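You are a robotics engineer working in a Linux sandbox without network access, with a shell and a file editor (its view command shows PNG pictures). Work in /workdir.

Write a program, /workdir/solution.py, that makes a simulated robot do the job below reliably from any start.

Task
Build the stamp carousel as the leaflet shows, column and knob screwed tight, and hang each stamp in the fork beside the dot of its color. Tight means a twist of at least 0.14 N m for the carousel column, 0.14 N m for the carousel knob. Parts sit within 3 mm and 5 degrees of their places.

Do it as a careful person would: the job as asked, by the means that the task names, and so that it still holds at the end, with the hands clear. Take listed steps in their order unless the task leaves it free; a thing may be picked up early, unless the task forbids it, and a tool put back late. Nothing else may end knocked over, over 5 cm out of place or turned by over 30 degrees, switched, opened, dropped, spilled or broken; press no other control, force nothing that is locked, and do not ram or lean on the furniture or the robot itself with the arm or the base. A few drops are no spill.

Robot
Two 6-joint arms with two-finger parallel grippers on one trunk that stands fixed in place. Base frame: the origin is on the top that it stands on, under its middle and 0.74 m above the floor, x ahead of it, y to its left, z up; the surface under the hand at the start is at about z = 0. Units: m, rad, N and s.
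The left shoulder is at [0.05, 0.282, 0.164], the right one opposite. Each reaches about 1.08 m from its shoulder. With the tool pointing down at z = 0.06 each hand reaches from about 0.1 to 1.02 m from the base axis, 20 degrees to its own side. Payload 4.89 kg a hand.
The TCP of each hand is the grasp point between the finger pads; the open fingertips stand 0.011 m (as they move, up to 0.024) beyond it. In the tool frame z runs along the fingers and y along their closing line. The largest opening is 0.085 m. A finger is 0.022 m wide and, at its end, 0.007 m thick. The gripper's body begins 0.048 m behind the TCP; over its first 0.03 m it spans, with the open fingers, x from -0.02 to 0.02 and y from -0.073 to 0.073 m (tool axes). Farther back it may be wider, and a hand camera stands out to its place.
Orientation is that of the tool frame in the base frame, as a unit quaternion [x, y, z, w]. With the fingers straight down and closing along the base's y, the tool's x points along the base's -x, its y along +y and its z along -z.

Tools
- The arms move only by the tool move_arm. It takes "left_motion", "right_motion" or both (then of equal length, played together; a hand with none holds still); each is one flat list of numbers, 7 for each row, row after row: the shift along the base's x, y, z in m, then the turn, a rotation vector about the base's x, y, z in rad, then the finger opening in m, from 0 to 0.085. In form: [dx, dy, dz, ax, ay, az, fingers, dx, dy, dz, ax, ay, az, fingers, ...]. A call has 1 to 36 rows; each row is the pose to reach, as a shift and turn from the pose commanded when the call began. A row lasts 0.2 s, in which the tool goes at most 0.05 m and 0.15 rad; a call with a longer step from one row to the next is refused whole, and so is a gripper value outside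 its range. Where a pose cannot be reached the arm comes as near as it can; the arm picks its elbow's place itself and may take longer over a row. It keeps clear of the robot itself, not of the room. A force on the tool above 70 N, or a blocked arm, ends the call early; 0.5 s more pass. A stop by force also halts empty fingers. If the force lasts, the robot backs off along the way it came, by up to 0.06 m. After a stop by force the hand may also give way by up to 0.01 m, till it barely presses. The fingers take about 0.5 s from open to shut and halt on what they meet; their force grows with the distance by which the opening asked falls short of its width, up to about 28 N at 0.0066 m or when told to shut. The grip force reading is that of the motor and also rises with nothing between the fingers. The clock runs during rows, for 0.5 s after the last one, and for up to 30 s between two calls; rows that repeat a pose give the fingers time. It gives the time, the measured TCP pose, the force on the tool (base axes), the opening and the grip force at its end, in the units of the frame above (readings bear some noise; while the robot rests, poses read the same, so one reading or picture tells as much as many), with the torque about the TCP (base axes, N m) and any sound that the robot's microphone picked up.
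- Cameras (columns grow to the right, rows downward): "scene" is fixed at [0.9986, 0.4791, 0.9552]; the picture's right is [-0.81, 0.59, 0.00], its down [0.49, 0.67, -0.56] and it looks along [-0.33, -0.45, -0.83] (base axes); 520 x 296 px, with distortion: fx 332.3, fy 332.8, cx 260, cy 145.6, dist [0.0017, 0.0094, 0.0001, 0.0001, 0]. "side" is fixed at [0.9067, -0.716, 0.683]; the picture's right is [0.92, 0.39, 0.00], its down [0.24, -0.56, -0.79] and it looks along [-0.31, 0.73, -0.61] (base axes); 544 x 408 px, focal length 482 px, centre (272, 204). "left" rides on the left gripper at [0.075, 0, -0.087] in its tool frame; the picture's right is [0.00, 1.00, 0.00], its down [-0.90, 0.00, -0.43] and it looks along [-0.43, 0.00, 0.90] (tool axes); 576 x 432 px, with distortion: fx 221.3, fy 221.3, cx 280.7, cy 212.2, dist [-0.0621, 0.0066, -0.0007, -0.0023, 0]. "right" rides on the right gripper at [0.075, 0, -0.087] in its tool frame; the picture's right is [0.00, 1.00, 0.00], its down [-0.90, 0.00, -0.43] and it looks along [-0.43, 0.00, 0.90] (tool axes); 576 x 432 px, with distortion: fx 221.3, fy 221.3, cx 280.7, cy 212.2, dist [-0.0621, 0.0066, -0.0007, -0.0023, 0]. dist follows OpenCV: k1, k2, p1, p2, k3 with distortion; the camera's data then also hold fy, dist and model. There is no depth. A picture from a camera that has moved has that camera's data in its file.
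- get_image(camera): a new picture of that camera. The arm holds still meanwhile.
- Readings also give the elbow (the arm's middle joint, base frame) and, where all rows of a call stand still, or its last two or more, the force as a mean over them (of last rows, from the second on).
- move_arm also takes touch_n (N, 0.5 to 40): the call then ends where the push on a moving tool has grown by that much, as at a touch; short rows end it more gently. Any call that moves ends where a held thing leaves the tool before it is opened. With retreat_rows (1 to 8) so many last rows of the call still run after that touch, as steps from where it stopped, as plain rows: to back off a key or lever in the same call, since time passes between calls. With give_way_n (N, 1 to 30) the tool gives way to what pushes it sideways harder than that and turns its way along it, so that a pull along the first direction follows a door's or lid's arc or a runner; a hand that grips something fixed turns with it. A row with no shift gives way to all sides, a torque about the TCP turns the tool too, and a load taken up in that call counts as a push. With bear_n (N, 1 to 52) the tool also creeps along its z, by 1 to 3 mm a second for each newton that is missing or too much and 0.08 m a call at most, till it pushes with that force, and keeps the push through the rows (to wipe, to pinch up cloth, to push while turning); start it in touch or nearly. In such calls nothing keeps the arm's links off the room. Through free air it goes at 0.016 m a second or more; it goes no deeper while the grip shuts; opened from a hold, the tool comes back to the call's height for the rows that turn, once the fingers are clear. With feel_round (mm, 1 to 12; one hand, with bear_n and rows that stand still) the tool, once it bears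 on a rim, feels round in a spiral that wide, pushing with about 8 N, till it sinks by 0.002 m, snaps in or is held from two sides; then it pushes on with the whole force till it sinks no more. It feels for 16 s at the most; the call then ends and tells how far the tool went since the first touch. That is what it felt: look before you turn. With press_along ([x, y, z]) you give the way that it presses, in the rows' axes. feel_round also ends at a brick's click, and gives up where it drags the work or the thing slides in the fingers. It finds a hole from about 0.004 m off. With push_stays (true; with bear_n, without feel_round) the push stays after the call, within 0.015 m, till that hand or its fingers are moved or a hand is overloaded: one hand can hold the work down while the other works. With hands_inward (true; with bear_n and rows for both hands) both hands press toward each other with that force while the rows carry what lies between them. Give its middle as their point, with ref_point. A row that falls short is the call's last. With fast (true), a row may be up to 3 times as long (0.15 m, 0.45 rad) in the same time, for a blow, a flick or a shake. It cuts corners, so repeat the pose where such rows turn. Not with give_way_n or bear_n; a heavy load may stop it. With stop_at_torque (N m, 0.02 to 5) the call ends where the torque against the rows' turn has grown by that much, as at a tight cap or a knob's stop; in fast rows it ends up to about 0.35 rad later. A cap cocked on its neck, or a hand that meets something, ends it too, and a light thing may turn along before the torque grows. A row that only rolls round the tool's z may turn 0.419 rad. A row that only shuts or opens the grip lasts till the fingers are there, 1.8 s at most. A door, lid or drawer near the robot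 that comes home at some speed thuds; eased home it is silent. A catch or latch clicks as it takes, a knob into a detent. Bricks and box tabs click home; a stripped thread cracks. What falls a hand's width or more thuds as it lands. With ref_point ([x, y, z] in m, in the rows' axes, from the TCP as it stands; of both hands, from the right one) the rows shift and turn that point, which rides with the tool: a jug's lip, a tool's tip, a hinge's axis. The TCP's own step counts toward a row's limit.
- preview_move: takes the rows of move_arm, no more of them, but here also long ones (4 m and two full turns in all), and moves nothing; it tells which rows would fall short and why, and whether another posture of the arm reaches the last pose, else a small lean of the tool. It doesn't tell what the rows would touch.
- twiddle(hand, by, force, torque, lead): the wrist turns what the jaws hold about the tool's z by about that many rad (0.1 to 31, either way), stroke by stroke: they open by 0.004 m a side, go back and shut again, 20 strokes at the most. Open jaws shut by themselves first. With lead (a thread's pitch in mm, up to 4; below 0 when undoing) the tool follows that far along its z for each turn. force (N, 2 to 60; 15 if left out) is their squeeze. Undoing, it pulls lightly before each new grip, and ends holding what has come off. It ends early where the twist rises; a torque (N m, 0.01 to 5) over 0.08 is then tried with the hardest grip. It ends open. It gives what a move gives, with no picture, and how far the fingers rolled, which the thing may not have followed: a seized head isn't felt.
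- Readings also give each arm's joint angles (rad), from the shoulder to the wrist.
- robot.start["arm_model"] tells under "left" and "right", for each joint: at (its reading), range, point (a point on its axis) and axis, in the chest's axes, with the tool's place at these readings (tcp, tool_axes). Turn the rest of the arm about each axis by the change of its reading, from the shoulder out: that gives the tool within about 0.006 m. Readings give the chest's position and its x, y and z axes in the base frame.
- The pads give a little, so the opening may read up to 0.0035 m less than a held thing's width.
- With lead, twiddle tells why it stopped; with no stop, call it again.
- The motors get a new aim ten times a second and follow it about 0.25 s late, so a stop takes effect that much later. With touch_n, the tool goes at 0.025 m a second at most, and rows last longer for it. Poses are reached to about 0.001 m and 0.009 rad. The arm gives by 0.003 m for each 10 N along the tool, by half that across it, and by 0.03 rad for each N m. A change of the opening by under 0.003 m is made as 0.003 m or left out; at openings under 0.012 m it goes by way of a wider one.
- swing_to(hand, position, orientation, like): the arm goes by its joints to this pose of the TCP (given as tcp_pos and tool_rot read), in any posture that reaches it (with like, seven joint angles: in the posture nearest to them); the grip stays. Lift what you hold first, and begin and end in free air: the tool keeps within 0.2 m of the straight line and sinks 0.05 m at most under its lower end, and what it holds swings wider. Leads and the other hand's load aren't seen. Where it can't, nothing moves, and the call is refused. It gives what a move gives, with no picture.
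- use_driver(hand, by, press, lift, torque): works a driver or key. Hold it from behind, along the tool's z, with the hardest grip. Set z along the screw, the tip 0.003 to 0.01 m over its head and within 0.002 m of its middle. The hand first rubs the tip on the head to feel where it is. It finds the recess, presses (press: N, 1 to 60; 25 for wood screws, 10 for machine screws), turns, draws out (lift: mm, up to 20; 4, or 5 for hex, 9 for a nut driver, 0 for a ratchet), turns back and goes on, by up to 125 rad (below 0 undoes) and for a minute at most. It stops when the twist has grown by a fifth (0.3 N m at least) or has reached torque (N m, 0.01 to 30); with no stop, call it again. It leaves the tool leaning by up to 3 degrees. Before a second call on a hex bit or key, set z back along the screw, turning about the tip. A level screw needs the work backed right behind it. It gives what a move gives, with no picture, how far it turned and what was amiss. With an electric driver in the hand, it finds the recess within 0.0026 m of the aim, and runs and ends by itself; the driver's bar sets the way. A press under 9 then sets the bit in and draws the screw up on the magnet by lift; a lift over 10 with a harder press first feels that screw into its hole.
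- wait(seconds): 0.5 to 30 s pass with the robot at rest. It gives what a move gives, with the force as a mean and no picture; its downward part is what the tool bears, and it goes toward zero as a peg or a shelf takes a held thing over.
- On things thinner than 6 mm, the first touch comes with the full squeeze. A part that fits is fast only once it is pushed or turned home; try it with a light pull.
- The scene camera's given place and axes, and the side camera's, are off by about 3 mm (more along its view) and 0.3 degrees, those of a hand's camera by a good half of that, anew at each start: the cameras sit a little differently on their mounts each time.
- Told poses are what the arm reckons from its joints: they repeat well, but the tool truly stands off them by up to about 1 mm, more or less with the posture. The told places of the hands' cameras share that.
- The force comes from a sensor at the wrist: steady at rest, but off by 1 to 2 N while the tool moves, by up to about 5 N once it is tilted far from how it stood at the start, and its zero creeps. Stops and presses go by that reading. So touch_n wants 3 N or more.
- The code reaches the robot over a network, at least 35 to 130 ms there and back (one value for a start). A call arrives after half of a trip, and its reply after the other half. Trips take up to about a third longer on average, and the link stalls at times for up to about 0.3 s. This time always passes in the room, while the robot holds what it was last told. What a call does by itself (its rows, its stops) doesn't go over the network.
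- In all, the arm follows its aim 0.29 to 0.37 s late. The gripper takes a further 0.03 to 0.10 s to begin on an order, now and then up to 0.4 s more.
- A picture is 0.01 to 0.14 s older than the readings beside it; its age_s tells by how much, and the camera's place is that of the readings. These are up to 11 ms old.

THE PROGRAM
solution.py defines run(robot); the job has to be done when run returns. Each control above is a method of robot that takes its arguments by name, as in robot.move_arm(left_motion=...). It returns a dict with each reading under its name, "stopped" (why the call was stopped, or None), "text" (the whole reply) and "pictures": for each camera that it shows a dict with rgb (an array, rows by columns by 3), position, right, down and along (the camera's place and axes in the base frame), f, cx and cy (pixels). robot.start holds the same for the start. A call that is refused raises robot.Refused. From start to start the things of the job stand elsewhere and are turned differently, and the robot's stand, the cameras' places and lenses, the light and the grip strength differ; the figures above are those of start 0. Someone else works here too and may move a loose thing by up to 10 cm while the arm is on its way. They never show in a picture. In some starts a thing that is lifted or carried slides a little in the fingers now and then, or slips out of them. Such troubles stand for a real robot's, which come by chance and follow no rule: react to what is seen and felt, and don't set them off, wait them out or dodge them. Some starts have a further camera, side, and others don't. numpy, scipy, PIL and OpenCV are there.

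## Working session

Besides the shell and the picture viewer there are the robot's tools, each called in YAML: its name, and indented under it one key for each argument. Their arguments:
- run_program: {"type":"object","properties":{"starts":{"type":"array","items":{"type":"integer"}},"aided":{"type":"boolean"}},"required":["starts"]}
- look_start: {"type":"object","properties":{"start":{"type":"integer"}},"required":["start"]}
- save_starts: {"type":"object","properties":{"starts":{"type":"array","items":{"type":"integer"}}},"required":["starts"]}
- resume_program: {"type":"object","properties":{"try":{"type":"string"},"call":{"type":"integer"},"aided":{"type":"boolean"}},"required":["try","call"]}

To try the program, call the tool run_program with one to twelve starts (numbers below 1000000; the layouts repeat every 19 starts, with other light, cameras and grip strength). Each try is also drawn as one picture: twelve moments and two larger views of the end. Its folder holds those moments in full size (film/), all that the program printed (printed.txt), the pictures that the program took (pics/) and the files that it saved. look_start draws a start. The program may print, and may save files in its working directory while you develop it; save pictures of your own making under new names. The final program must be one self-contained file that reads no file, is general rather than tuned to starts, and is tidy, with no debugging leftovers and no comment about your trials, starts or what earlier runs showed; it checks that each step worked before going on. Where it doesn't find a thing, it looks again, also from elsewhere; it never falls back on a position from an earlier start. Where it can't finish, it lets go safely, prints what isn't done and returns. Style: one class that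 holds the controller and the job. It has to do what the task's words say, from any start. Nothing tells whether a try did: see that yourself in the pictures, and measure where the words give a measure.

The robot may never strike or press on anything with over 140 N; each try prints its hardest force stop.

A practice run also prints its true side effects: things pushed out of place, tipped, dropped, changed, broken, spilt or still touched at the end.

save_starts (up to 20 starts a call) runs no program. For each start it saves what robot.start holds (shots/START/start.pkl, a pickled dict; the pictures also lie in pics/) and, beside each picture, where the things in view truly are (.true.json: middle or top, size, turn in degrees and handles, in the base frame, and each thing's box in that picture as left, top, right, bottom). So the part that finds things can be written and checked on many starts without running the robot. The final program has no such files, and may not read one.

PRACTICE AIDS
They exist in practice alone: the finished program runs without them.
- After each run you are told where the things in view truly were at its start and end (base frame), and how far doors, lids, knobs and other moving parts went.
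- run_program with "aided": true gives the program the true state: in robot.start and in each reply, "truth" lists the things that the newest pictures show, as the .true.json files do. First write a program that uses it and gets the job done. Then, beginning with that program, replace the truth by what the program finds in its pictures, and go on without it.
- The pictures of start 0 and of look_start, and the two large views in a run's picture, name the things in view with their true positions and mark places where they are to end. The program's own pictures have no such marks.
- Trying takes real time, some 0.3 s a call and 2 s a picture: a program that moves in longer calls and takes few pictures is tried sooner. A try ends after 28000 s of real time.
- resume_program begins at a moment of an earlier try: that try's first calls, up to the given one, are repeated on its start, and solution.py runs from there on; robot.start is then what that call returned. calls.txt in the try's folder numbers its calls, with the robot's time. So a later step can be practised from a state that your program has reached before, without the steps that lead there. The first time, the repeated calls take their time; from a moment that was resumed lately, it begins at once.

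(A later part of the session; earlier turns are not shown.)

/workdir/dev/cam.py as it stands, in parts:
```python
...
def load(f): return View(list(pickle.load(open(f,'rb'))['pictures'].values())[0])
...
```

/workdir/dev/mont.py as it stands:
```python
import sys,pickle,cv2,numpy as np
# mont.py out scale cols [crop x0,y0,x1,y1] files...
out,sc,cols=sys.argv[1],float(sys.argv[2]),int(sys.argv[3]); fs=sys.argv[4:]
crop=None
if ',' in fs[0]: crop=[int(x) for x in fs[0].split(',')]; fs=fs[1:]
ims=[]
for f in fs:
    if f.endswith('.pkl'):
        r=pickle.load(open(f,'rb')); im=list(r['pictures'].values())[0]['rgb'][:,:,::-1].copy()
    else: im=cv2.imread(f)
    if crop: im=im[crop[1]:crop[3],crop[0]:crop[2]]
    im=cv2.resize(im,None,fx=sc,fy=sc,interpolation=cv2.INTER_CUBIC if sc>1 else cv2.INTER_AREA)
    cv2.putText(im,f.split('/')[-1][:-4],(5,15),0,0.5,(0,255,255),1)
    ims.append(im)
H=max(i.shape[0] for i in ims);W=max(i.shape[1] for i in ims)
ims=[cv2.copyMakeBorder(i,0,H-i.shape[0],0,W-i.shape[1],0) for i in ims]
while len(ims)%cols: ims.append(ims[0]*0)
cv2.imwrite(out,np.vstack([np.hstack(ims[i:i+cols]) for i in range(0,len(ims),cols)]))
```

View /workdir/pics/a.png

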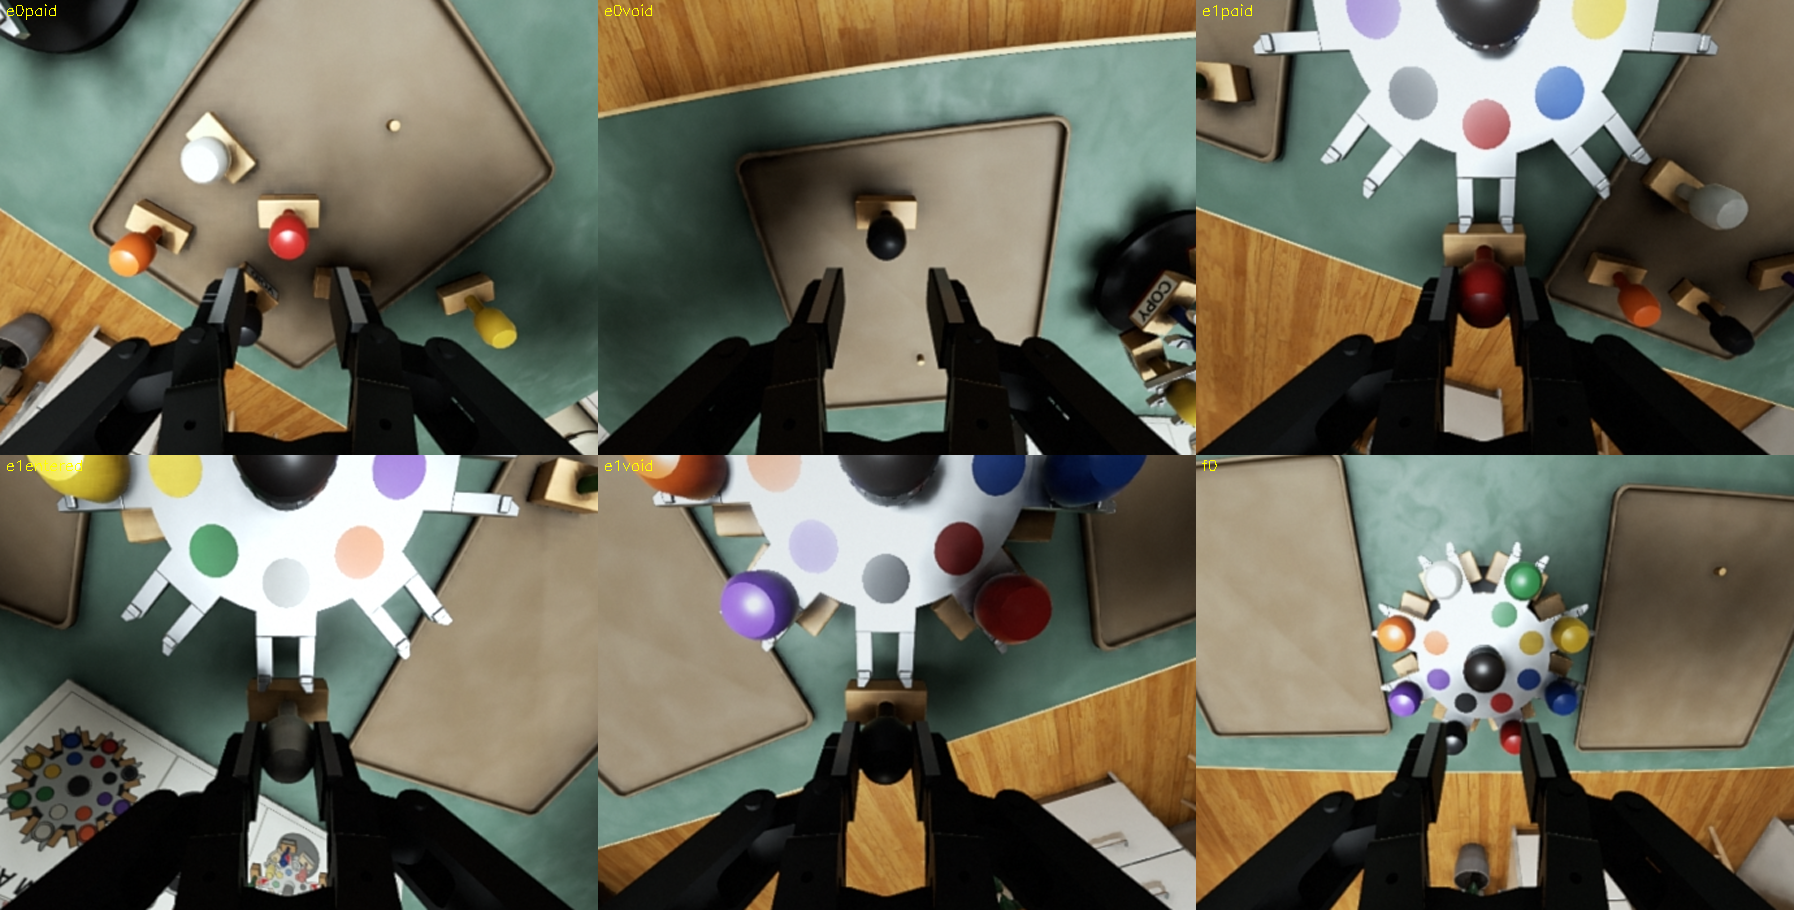

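```bash
cd /workdir
python3 - <<'E'
import pickle,glob
L=[]
for f in glob.glob('runs/012_start4/d*.pkl')+glob.glob('runs/013_start4/[ef]*.pkl'):
    r=pickle.load(open(f,'rb')); T={t['name']:t for t in r['truth']}
    L.append((r['taken'],f[-14:],[(n,T['carousel '+n]['yaw'],T['carousel '+n]['centre'][2]) for n in('foot','column','knob') if 'carousel '+n in T]))
print(r['text'],r['taken'])
import os
for l in sorted(L,key=lambda l:str(l[0])): print(l)
E
```

```text
taken 
('', '_start4/d2.pkl', [('foot', 65.0, 0.016), ('column', 76.0, 0.068), ('knob', -22.0, 0.164)])
('', '_start4/d4.pkl', [('foot', 65.0, 0.016), ('column', 76.0, 0.068), ('knob', -19.0, 0.117)])
('', '_start4/d5.pkl', [('foot', 65.0, 0.016), ('column', 76.0, 0.068), ('knob', -19.0, 0.117)])
('', '_start4/d0.pkl', [('foot', 65.0, 0.016), ('column', 76.0, 0.068), ('knob', -22.0, 0.014)])
('', '_start4/d1.pkl', [('foot', 65.0, 0.016), ('column', 76.0, 0.068), ('knob', -22.0, 0.014)])
('', '_start4/d3.pkl', [('foot', 65.0, 0.016), ('column', 76.0, 0.068), ('knob', -22.0, 0.132)])
('', 'rt4/e1void.pkl', [('foot', 65.0, 0.016), ('column', 77.0, 0.068), ('knob', -15.0, 0.117)])
('', '4/e1posted.pkl', [('foot', 65.0, 0.016), ('column', 77.0, 0.068), ('knob', -15.0, 0.117)])
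('', 't4/e0filed.pkl', [('foot', 65.0, 0.016), ('column', 77.0, 0.068), ('knob', -15.0, 0.117)])
('', '/e0overdue.pkl', [('foot', 65.0, 0.016), ('column', 77.0, 0.068), ('knob', -15.0, 0.117)])
('', 'rt4/e0void.pkl', [('foot', 65.0, 0.016), ('column', 77.0, 0.068), ('knob', -15.0, 0.117)])
('', '_start4/f1.pkl', [('foot', 65.0, 0.016), ('column', 77.0, 0.068), ('knob', -15.0, 0.117)])
('', 'rt4/e0copy.pkl', [('foot', 65.0, 0.016), ('column', 77.0, 0.068), ('knob', -15.0, 0.117)])
('', '/e1entered.pkl', [('foot', 65.0, 0.016), ('column', 77.0, 0.068), ('knob', -15.0, 0.117)])
('', 'rt4/e1paid.pkl', [('foot', 65.0, 0.016), ('column', 77.0, 0.068), ('knob', -15.0, 0.117)])
('', 't4/e0draft.pkl', [('foot', 65.0, 0.016), ('column', 77.0, 0.068), ('knob', -15.0, 0.117)])
('', '/e0entered.pkl', [('foot', 65.0, 0.016), ('column', 77.0, 0.068), ('knob', -15.0, 0.117)])
('', 'rt4/e0paid.pkl', [('foot', 65.0, 0.016), ('column', 77.0, 0.068), ('knob', -15.0, 0.117)])
('', '4/e0posted.pkl', [('foot', 65.0, 0.016), ('column', 77.0, 0.068), ('knob', -15.0, 0.117)])
('', 't4/e1draft.pkl', [('foot', 65.0, 0.016), ('column', 77.0, 0.068), ('knob', -15.0, 0.117)])
('', 'rt4/e1copy.pkl', [('foot', 65.0, 0.016), ('column', 77.0, 0.068), ('knob', -15.0, 0.117)])
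('', '_start4/f0.pkl', [('foot', 65.0, 0.016), ('column', 77.0, 0.068), ('knob', -15.0, 0.117)])
('', '/e1overdue.pkl', [('foot', 65.0, 0.016), ('column', 77.0, 0.068), ('knob', -15.0, 0.117)])
('', 't4/e1filed.pkl', [('foot', 65.0, 0.016), ('column', 77.0, 0.068), ('knob', -15.0, 0.117)])
```

```bash
cd /workdir
python3 dev/mont.py pics/a.png 0.85 4 runs/009_start13/{left,right}[0-4].pkl runs/009_start20/{left1,right2}.pkl
```

```text
(no output)
```

View /workdir/pics/a.png

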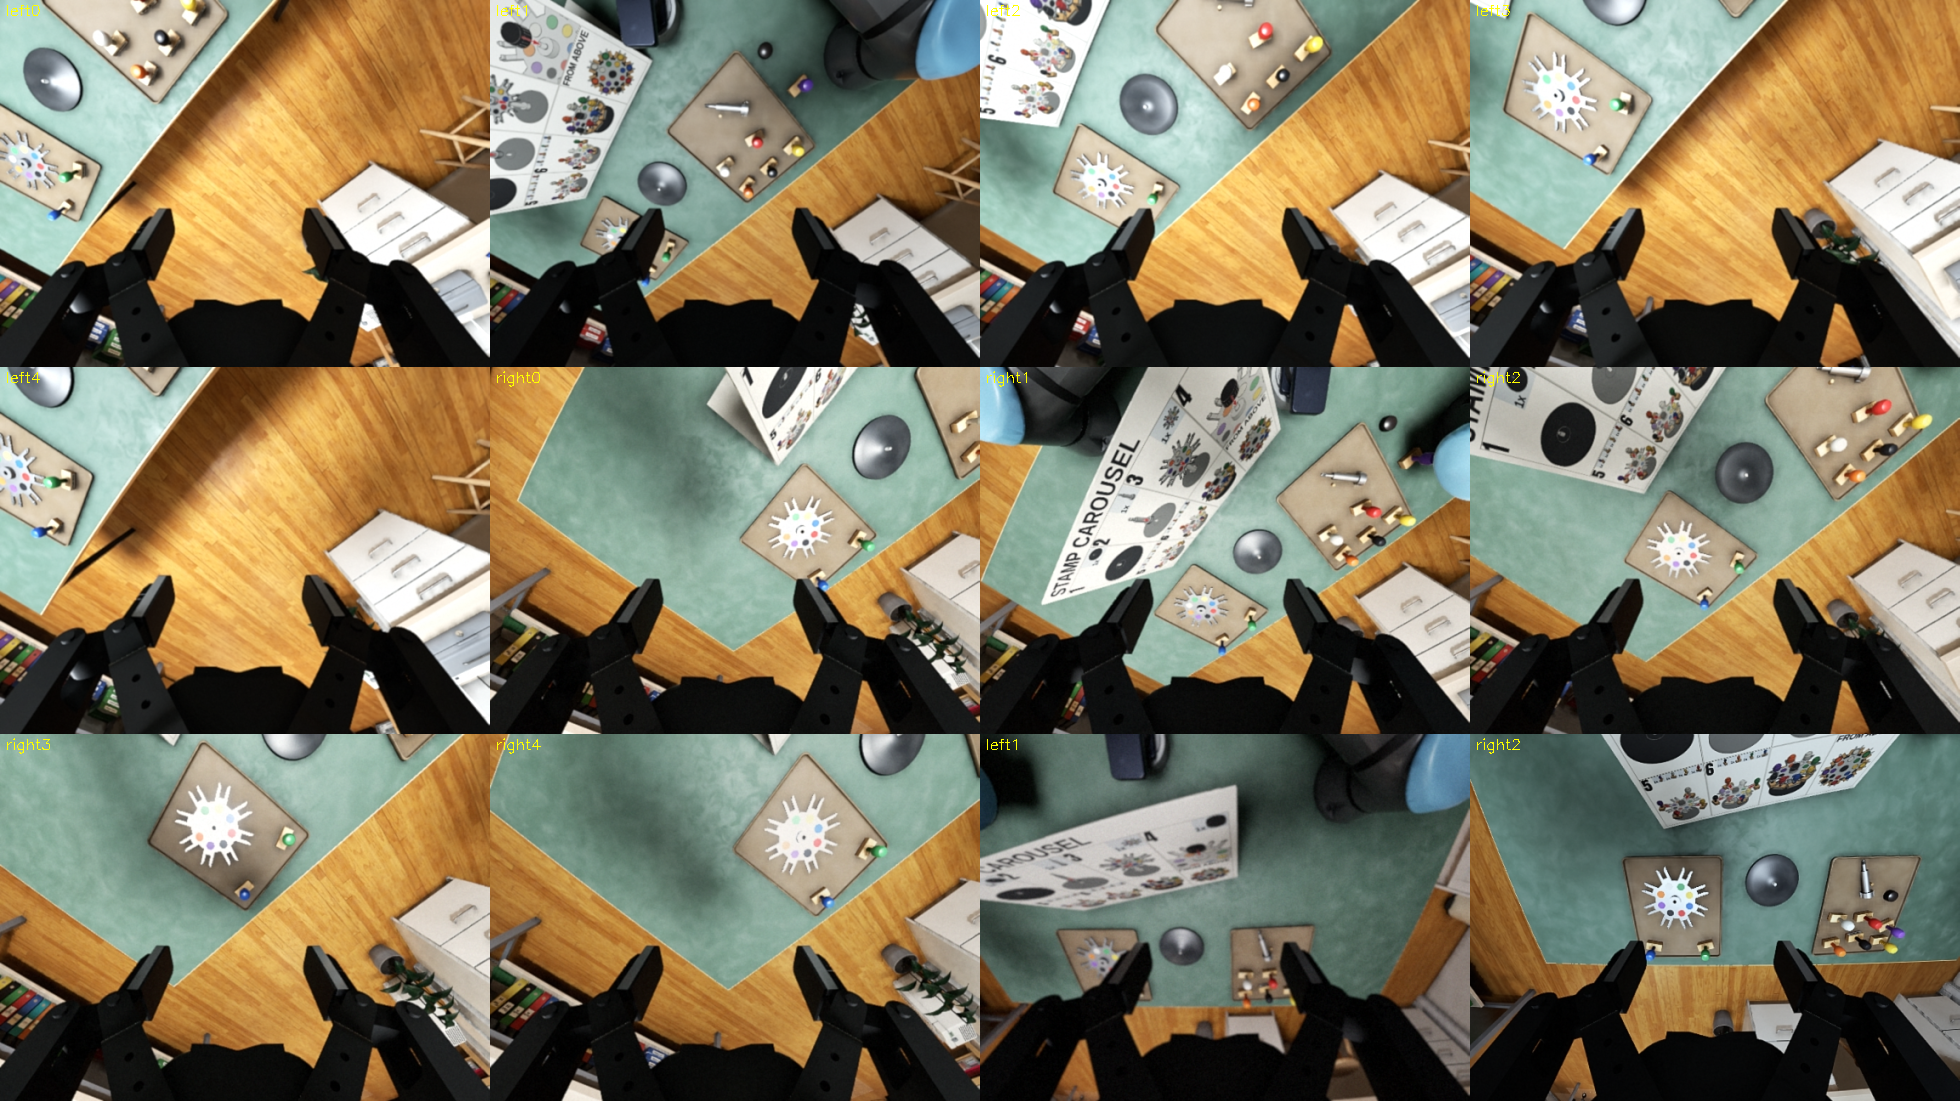

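```bash
cd /workdir && ls && cat dev/base.py && cat dev/cam.py && cat dev/mont.py
```

```text
dev
pics
runs
shots
solution.py
start0
tab.py
import numpy as np, cv2, pickle
from scipy.spatial.transform import Rotation as Rot
def down(yaw=0.0):
    return Rot.from_euler('z',yaw).as_matrix()@np.diag([-1.,1.,-1.])
def rot(axis,a): 
    axis=np.asarray(axis,float); return Rot.from_rotvec(axis/np.linalg.norm(axis)*a).as_matrix()
class Ctl:
    def __init__(s,robot):
        s.r=robot; s.last=robot.start; s.op={h:min(.085,robot.start[h+'_opening']) for h in('left','right')}
        s.n=0
    def pose(s,h):
        return np.array(s.last[h+'_tcp_pos']),Rot.from_quat(s.last[h+'_tool_rot']).as_matrix()
    def go(s,h,p=None,R=None,op=None,v=.04,w=.14,hold=0,rv=None,show=False,**kw):
        p0,R0=s.pose(h)
        d=np.zeros(3) if p is None else np.array(p)-p0
        if rv is None: rv=np.zeros(3) if R is None else Rot.from_matrix(R@R0.T).as_rotvec()
        rv=np.array(rv,float)
        if op is not None: s.op[h]=op
        n=max(1,int(np.ceil(max(np.linalg.norm(d)/v,np.linalg.norm(rv)/w))))
        while n>0:
            m=min(n,36-hold)
            rows=[[*(d*(i+1)/n),*(rv*(i+1)/n),s.op[h]] for i in range(m)]
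            if m==n: rows+=[rows[-1]]*hold
            s.last=s.r.move_arm(**{h+'_motion':[float(x) for r in rows for x in r]},**kw)
            if show or 'out of reach' in s.last['text']: print(s.last['text'])
            if s.last['stopped']: break
            d=d*(n-m)/n; rv=rv*(n-m)/n; n-=m
        return s.last
    def snap(s,c,name):
        r=s.r.get_image(camera=c)
        pickle.dump(r,open(name+'.pkl','wb'))
        return r
    def campose(s,h,target,dist,R):
        al=R@np.array([-.43,0,.903]); c=np.array(target)-al*dist
        return c-R@np.array([.075,0,-.087])
    def brief(s,h,tag=''):
        r=s.last
        print(tag,r['time'],r[h+'_tcp_pos'],'F',r[h+'_ft_force'],'M',r[h+'_moment'],'op',r[h+'_opening'],r[h+'_grasp_force'],'j7',r[h+'_joint angles'][6],r['stopped'])
        for l in r['text'].split('\n'):
            if not any(l.startswith(x) for x in('time','left_','right_','chest','left joints','right joints')): print('   >',l)
    def truth(s,*names,cam='side'):
        r=s.r.get_image(camera=cam); T={t['name'].split()[-1] if 'carousel' in t['name'] else t['name'].split()[0]:t for t in r['truth'] if 'tray' not in t['name']}
        for n in names:
            if n in T: print('   T',n,{k:v for k,v in T[n].items() if k not in('name','size','box')})
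        return T
import numpy as np, cv2, pickle
class View:
    def __init__(s,p):
        s.rgb=p['rgb']; s.p=np.array(p['position'],float)
        M=np.array([p['right'],p['down'],p['along']],float); u,_,vt=np.linalg.svd(M); s.R=u@vt
        s.K=np.array([[p['f'],0,p['cx']],[0,p.get('fy',p['f']),p['cy']],[0,0,1]]); s.d=np.array(p.get('dist',[0]*5),float)
    def proj(s,X):
        X=np.asarray(X,float); q=(X-s.p)@s.R.T; x=q[...,0]/q[...,2]; y=q[...,1]/q[...,2]; r2=x*x+y*y
        k1,k2,p1,p2,k3=s.d; g=1+r2*(k1+r2*(k2+r2*k3))
        return np.stack([s.K[0,0]*(x*g+2*p1*x*y+p2*(r2+2*x*x))+s.K[0,2],s.K[1,1]*(y*g+p1*(r2+2*y*y)+2*p2*x*y)+s.K[1,2]],-1)
    def ray(s,uv):
        n=cv2.undistortPoints(np.array(uv,float).reshape(-1,1,2),s.K,s.d).reshape(-1,2)
        return np.c_[n,np.ones(len(n))]@s.R
    def plane(s,o,ex,ey,xr,yr,res):
        a,b=np.meshgrid(np.arange(*xr,res),np.arange(yr[1],yr[0],-res))
        X=np.array(o)+a[...,None]*np.array(ex)+b[...,None]*np.array(ey)
        uv=s.proj(X).astype(np.float32)
        return cv2.remap(s.rgb,uv[...,0],uv[...,1],cv2.INTER_CUBIC)
def load(f): return View(list(pickle.load(open(f,'rb'))['pictures'].values())[0])
def grid(im,xr,yr,res,step=.005,gain=1):
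    im=np.ascontiguousarray((255*(im[:,:,::-1]/255.)**(1/gain)).astype(np.uint8)); o=im.copy()
    for k in range(int(np.ceil(xr[0]/step)),int(xr[1]/step)+1):
        u=int(round((k*step-xr[0])/res)); cv2.line(o,(u,0),(u,im.shape[0]),(0,255,255) if k%2==0 else (255,255,0),1)
        if k%2==0: cv2.putText(im,str(round(k*step*1000)),(u+2,12),0,.4,(0,0,255),1);cv2.putText(o,str(round(k*step*1000)),(u+2,12),0,.4,(0,0,255),1)
    for k in range(int(np.ceil(yr[0]/step)),int(yr[1]/step)+1):
        u=int(round((yr[1]-k*step)/res)); cv2.line(o,(0,u),(im.shape[1],u),(0,255,255) if k%2==0 else (255,255,0),1)
        if k%2==0: cv2.putText(im,str(round(k*step*1000)),(2,u-2),0,.4,(0,0,255),1);cv2.putText(o,str(round(k*step*1000)),(2,u-2),0,.4,(0,0,255),1)
    return cv2.addWeighted(im,.7,o,.3,0)
import sys,pickle,cv2,numpy as np
# mont.py out scale cols [crop x0,y0,x1,y1] files...
out,sc,cols=sys.argv[1],float(sys.argv[2]),int(sys.argv[3]); fs=sys.argv[4:]
crop=None
if ',' in fs[0]: crop=[int(x) for x in fs[0].split(',')]; fs=fs[1:]
ims=[]
for f in fs:
    if f.endswith('.pkl'):
        r=pickle.load(open(f,'rb')); im=list(r['pictures'].values())[0]['rgb'][:,:,::-1].copy()
    else: im=cv2.imread(f)
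    if crop: im=im[crop[1]:crop[3],crop[0]:crop[2]]
    im=cv2.resize(im,None,fx=sc,fy=sc,interpolation=cv2.INTER_CUBIC if sc>1 else cv2.INTER_AREA)
    cv2.putText(im,f.split('/')[-1][:-4],(5,15),0,0.5,(0,255,255),1)
    ims.append(im)
H=max(i.shape[0] for i in ims);W=max(i.shape[1] for i in ims)
ims=[cv2.copyMakeBorder(i,0,H-i.shape[0],0,W-i.shape[1],0) for i in ims]
while len(ims)%cols: ims.append(ims[0]*0)
cv2.imwrite(out,np.vstack([np.hstack(ims[i:i+cols]) for i in range(0,len(ims),cols)]))
```

```bash
cd /workdir && ls runs runs/009_start20 runs/005_start0 runs/013_start4 runs/012_start4 runs/006_start4 runs/007_start4 runs/008_start4; cat tab.py; cat shots/0/pics/000_scene.true.json | head -c 3000
```

```text
runs:
002_start1
003_start0
004_start0
005_start0
006_start4
007_start4
008_start4
009_start13
009_start20
009_start21
009_start22
009_start23
009_start24
010_start4
011_start4
012_start4
013_start4

runs/005_start0:
c_a.pkl
c_b.pkl
calls.txt
f_a.pkl
f_b.pkl
film
film.png
k_a.pkl
k_b.pkl
pics
printed.txt
s_a.pkl
s_b.pkl
s_c.pkl
s_d.pkl
s_e.pkl
s_f.pkl
solution.py
w_obl.pkl
w_obl2.pkl
w_top.pkl
w_top2.pkl

runs/006_start4:
a0.pkl
a1.pkl
a2.pkl
a3.pkl
a4.pkl
a5.pkl
calls.txt
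film
film.png
pics
printed.txt
solution.py

runs/007_start4:
b0.pkl
b1.pkl
b2.pkl
b3.pkl
b4.pkl
calls.txt
film
film.png
pics
printed.txt
solution.py

runs/008_start4:
c0.pkl
c1.pkl
c2.pkl
c3.pkl
calls.txt
film
film.png
pics
printed.txt
solution.py

runs/009_start20:
calls.txt
film
film.png
left0.pkl
left1.pkl
left2.pkl
left3.pkl
left4.pkl
leftshut.pkl
pics
printed.txt
right0.pkl
right1.pkl
right2.pkl
right3.pkl
right4.pkl
rightshut.pkl
scene.pkl
solution.py

runs/012_start4:
calls.txt
d0.pkl
d1.pkl
d2.pkl
d3.pkl
d4.pkl
d5.pkl
film
film.png
pics
printed.txt
solution.py

runs/013_start4:
calls.txt
e0copy.pkl
e0draft.pkl
e0entered.pkl
e0filed.pkl
e0overdue.pkl
e0paid.pkl
e0posted.pkl
e0void.pkl
e1copy.pkl
e1draft.pkl
e1entered.pkl
e1filed.pkl
e1overdue.pkl
e1paid.pkl
e1posted.pkl
e1void.pkl
f0.pkl
f1.pkl
film
film.png
pics
printed.txt
solution.py
import json,glob,pickle
for s in range(19):
    th={}
    for f in glob.glob(f'shots/{s}/pics/*.true.json'):
        for t in json.load(open(f))['things']: th[t['name']]=t
    st=pickle.load(open(f'shots/{s}/start.pkl','rb'))
    print('== start',s,list(st['pictures']),st['left_tcp_pos'],st['right_tcp_pos'],st['chest position'],{c:(p['rgb'].shape,p['f']) for c,p in st['pictures'].items()})
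    for n in sorted(th):
        t=th[n]; print('  ',n,t['centre'],t['size'],t['yaw'],t['tilt'],t['foot_top_z'],{k:v for k,v in t.items() if k not in('name','centre','size','yaw','tilt','foot_top_z','box')} or '')
{"time_s": 0.0, "things": [{"name": "carousel foot", "centre": [0.512, 0.052, 0.016], "size": [0.132, 0.132, 0.031], "yaw": 146.0, "tilt": 0, "foot_top_z": [0.0, 0.031], "box": [281, 131, 320, 164]}, {"name": "carousel wheel", "centre": [0.496, -0.25, 0.012], "size": [0.172, 0.172, 0.016], "yaw": 109.0, "tilt": 0, "foot_top_z": [0.004, 0.02], "box": [231, 76, 276, 109]}, {"name": "paid stamp", "centre": [0.57, 0.32, 0.038], "size": [0.044, 0.024, 0.068], "yaw": -28.0, "tilt": 0, "foot_top_z": [0.004, 0.072], "box": [335, 205, 352, 220]}, {"name": "copy stamp", "centre": [0.63, -0.321, 0.038], "size": [0.044, 0.024, 0.068], "yaw": 77.0, "tilt": 0, "foot_top_z": [0.004, 0.072], "box": [209, 82, 219, 100]}, {"name": "draft stamp", "centre": [0.632, 0.391, 0.038], "size": [0.044, 0.024, 0.068], "yaw": 131.0, "tilt": 0, "foot_top_z": [0.004, 0.072], "box": [337, 236, 354, 252]}, {"name": "posted stamp", "centre": [0.632, -0.176, 0.038], "size": [0.044, 0.024, 0.068], "yaw": 104.0, "tilt": 0, "foot_top_z": [0.004, 0.072], "box": [228, 107, 241, 125]}, {"name": "entered stamp", "centre": [0.568, 0.223, 0.038], "size": [0.044, 0.024, 0.068], "yaw": 86.0, "tilt": 0, "foot_top_z": [0.004, 0.072], "box": [315, 180, 330, 199]}, {"name": "overdue stamp", "centre": [0.648, 0.226, 0.038], "size": [0.044, 0.024, 0.068], "yaw": 102.0, "tilt": 0, "foot_top_z": [0.004, 0.072], "box": [295, 195, 311, 213]}, {"name": "filed stamp", "centre": [0.585, 0.463, 0.034], "size": [0.044, 0.024, 0.068], "yaw": -16.0, "tilt": 0, "foot_top_z": [0.0, 0.068], "box": [366, 248, 385, 265]}, {"name":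 "void stamp", "centre": [0.645, 0.3, 0.038], "size": [0.044, 0.024, 0.068], "yaw": 94.0, "tilt": 0, "foot_top_z": [0.004, 0.072], "box": [312, 214, 328, 233]}, {"name": "carousel column", "centre": [0.456, 0.303, 0.014], "size": [0.028, 0.028, 0.096], "yaw": -145.0, "tilt": 95, "foot_top_z": [-0.009, 0.036], "box": [351, 183, 383, 201]}, {"name": "carousel knob", "centre": [0.46, 0.382, 0.014], "size": [0.03, 0.03, 0.02], "yaw": 87.0, "tilt": 0, "foot_top_z": [0.004, 0.024], "box": [378, 206, 390, 216]}, {"name": "stamp tray", "centre": [0.55, 0.297, 0.007], "size": [0.24, 0.29, 0.013], "yaw": 92.0, "tilt": 0, "foot_top_z": [0.0, 0.013], "box": [282, 156, 403, 267]}, {"name": "wheel tray", "centre": [0.531, -0.25, 0.006], "size": [0.24, 0.29, 0.011], "yaw": 89.0, "tilt": 0, "foot_top_z": [0.0, 0.011], "box": [199, 63, 294, 134]}, {"name": "carousel leaflet", "centre": [0.202, 0.064, 0.133], "size": [0.42, 0.193, 0.265], "yaw": 78.0, "tilt": 0, "foot_top_z": [0.0, 0.265], "box": [317, 11, 452, 162]}]}
```

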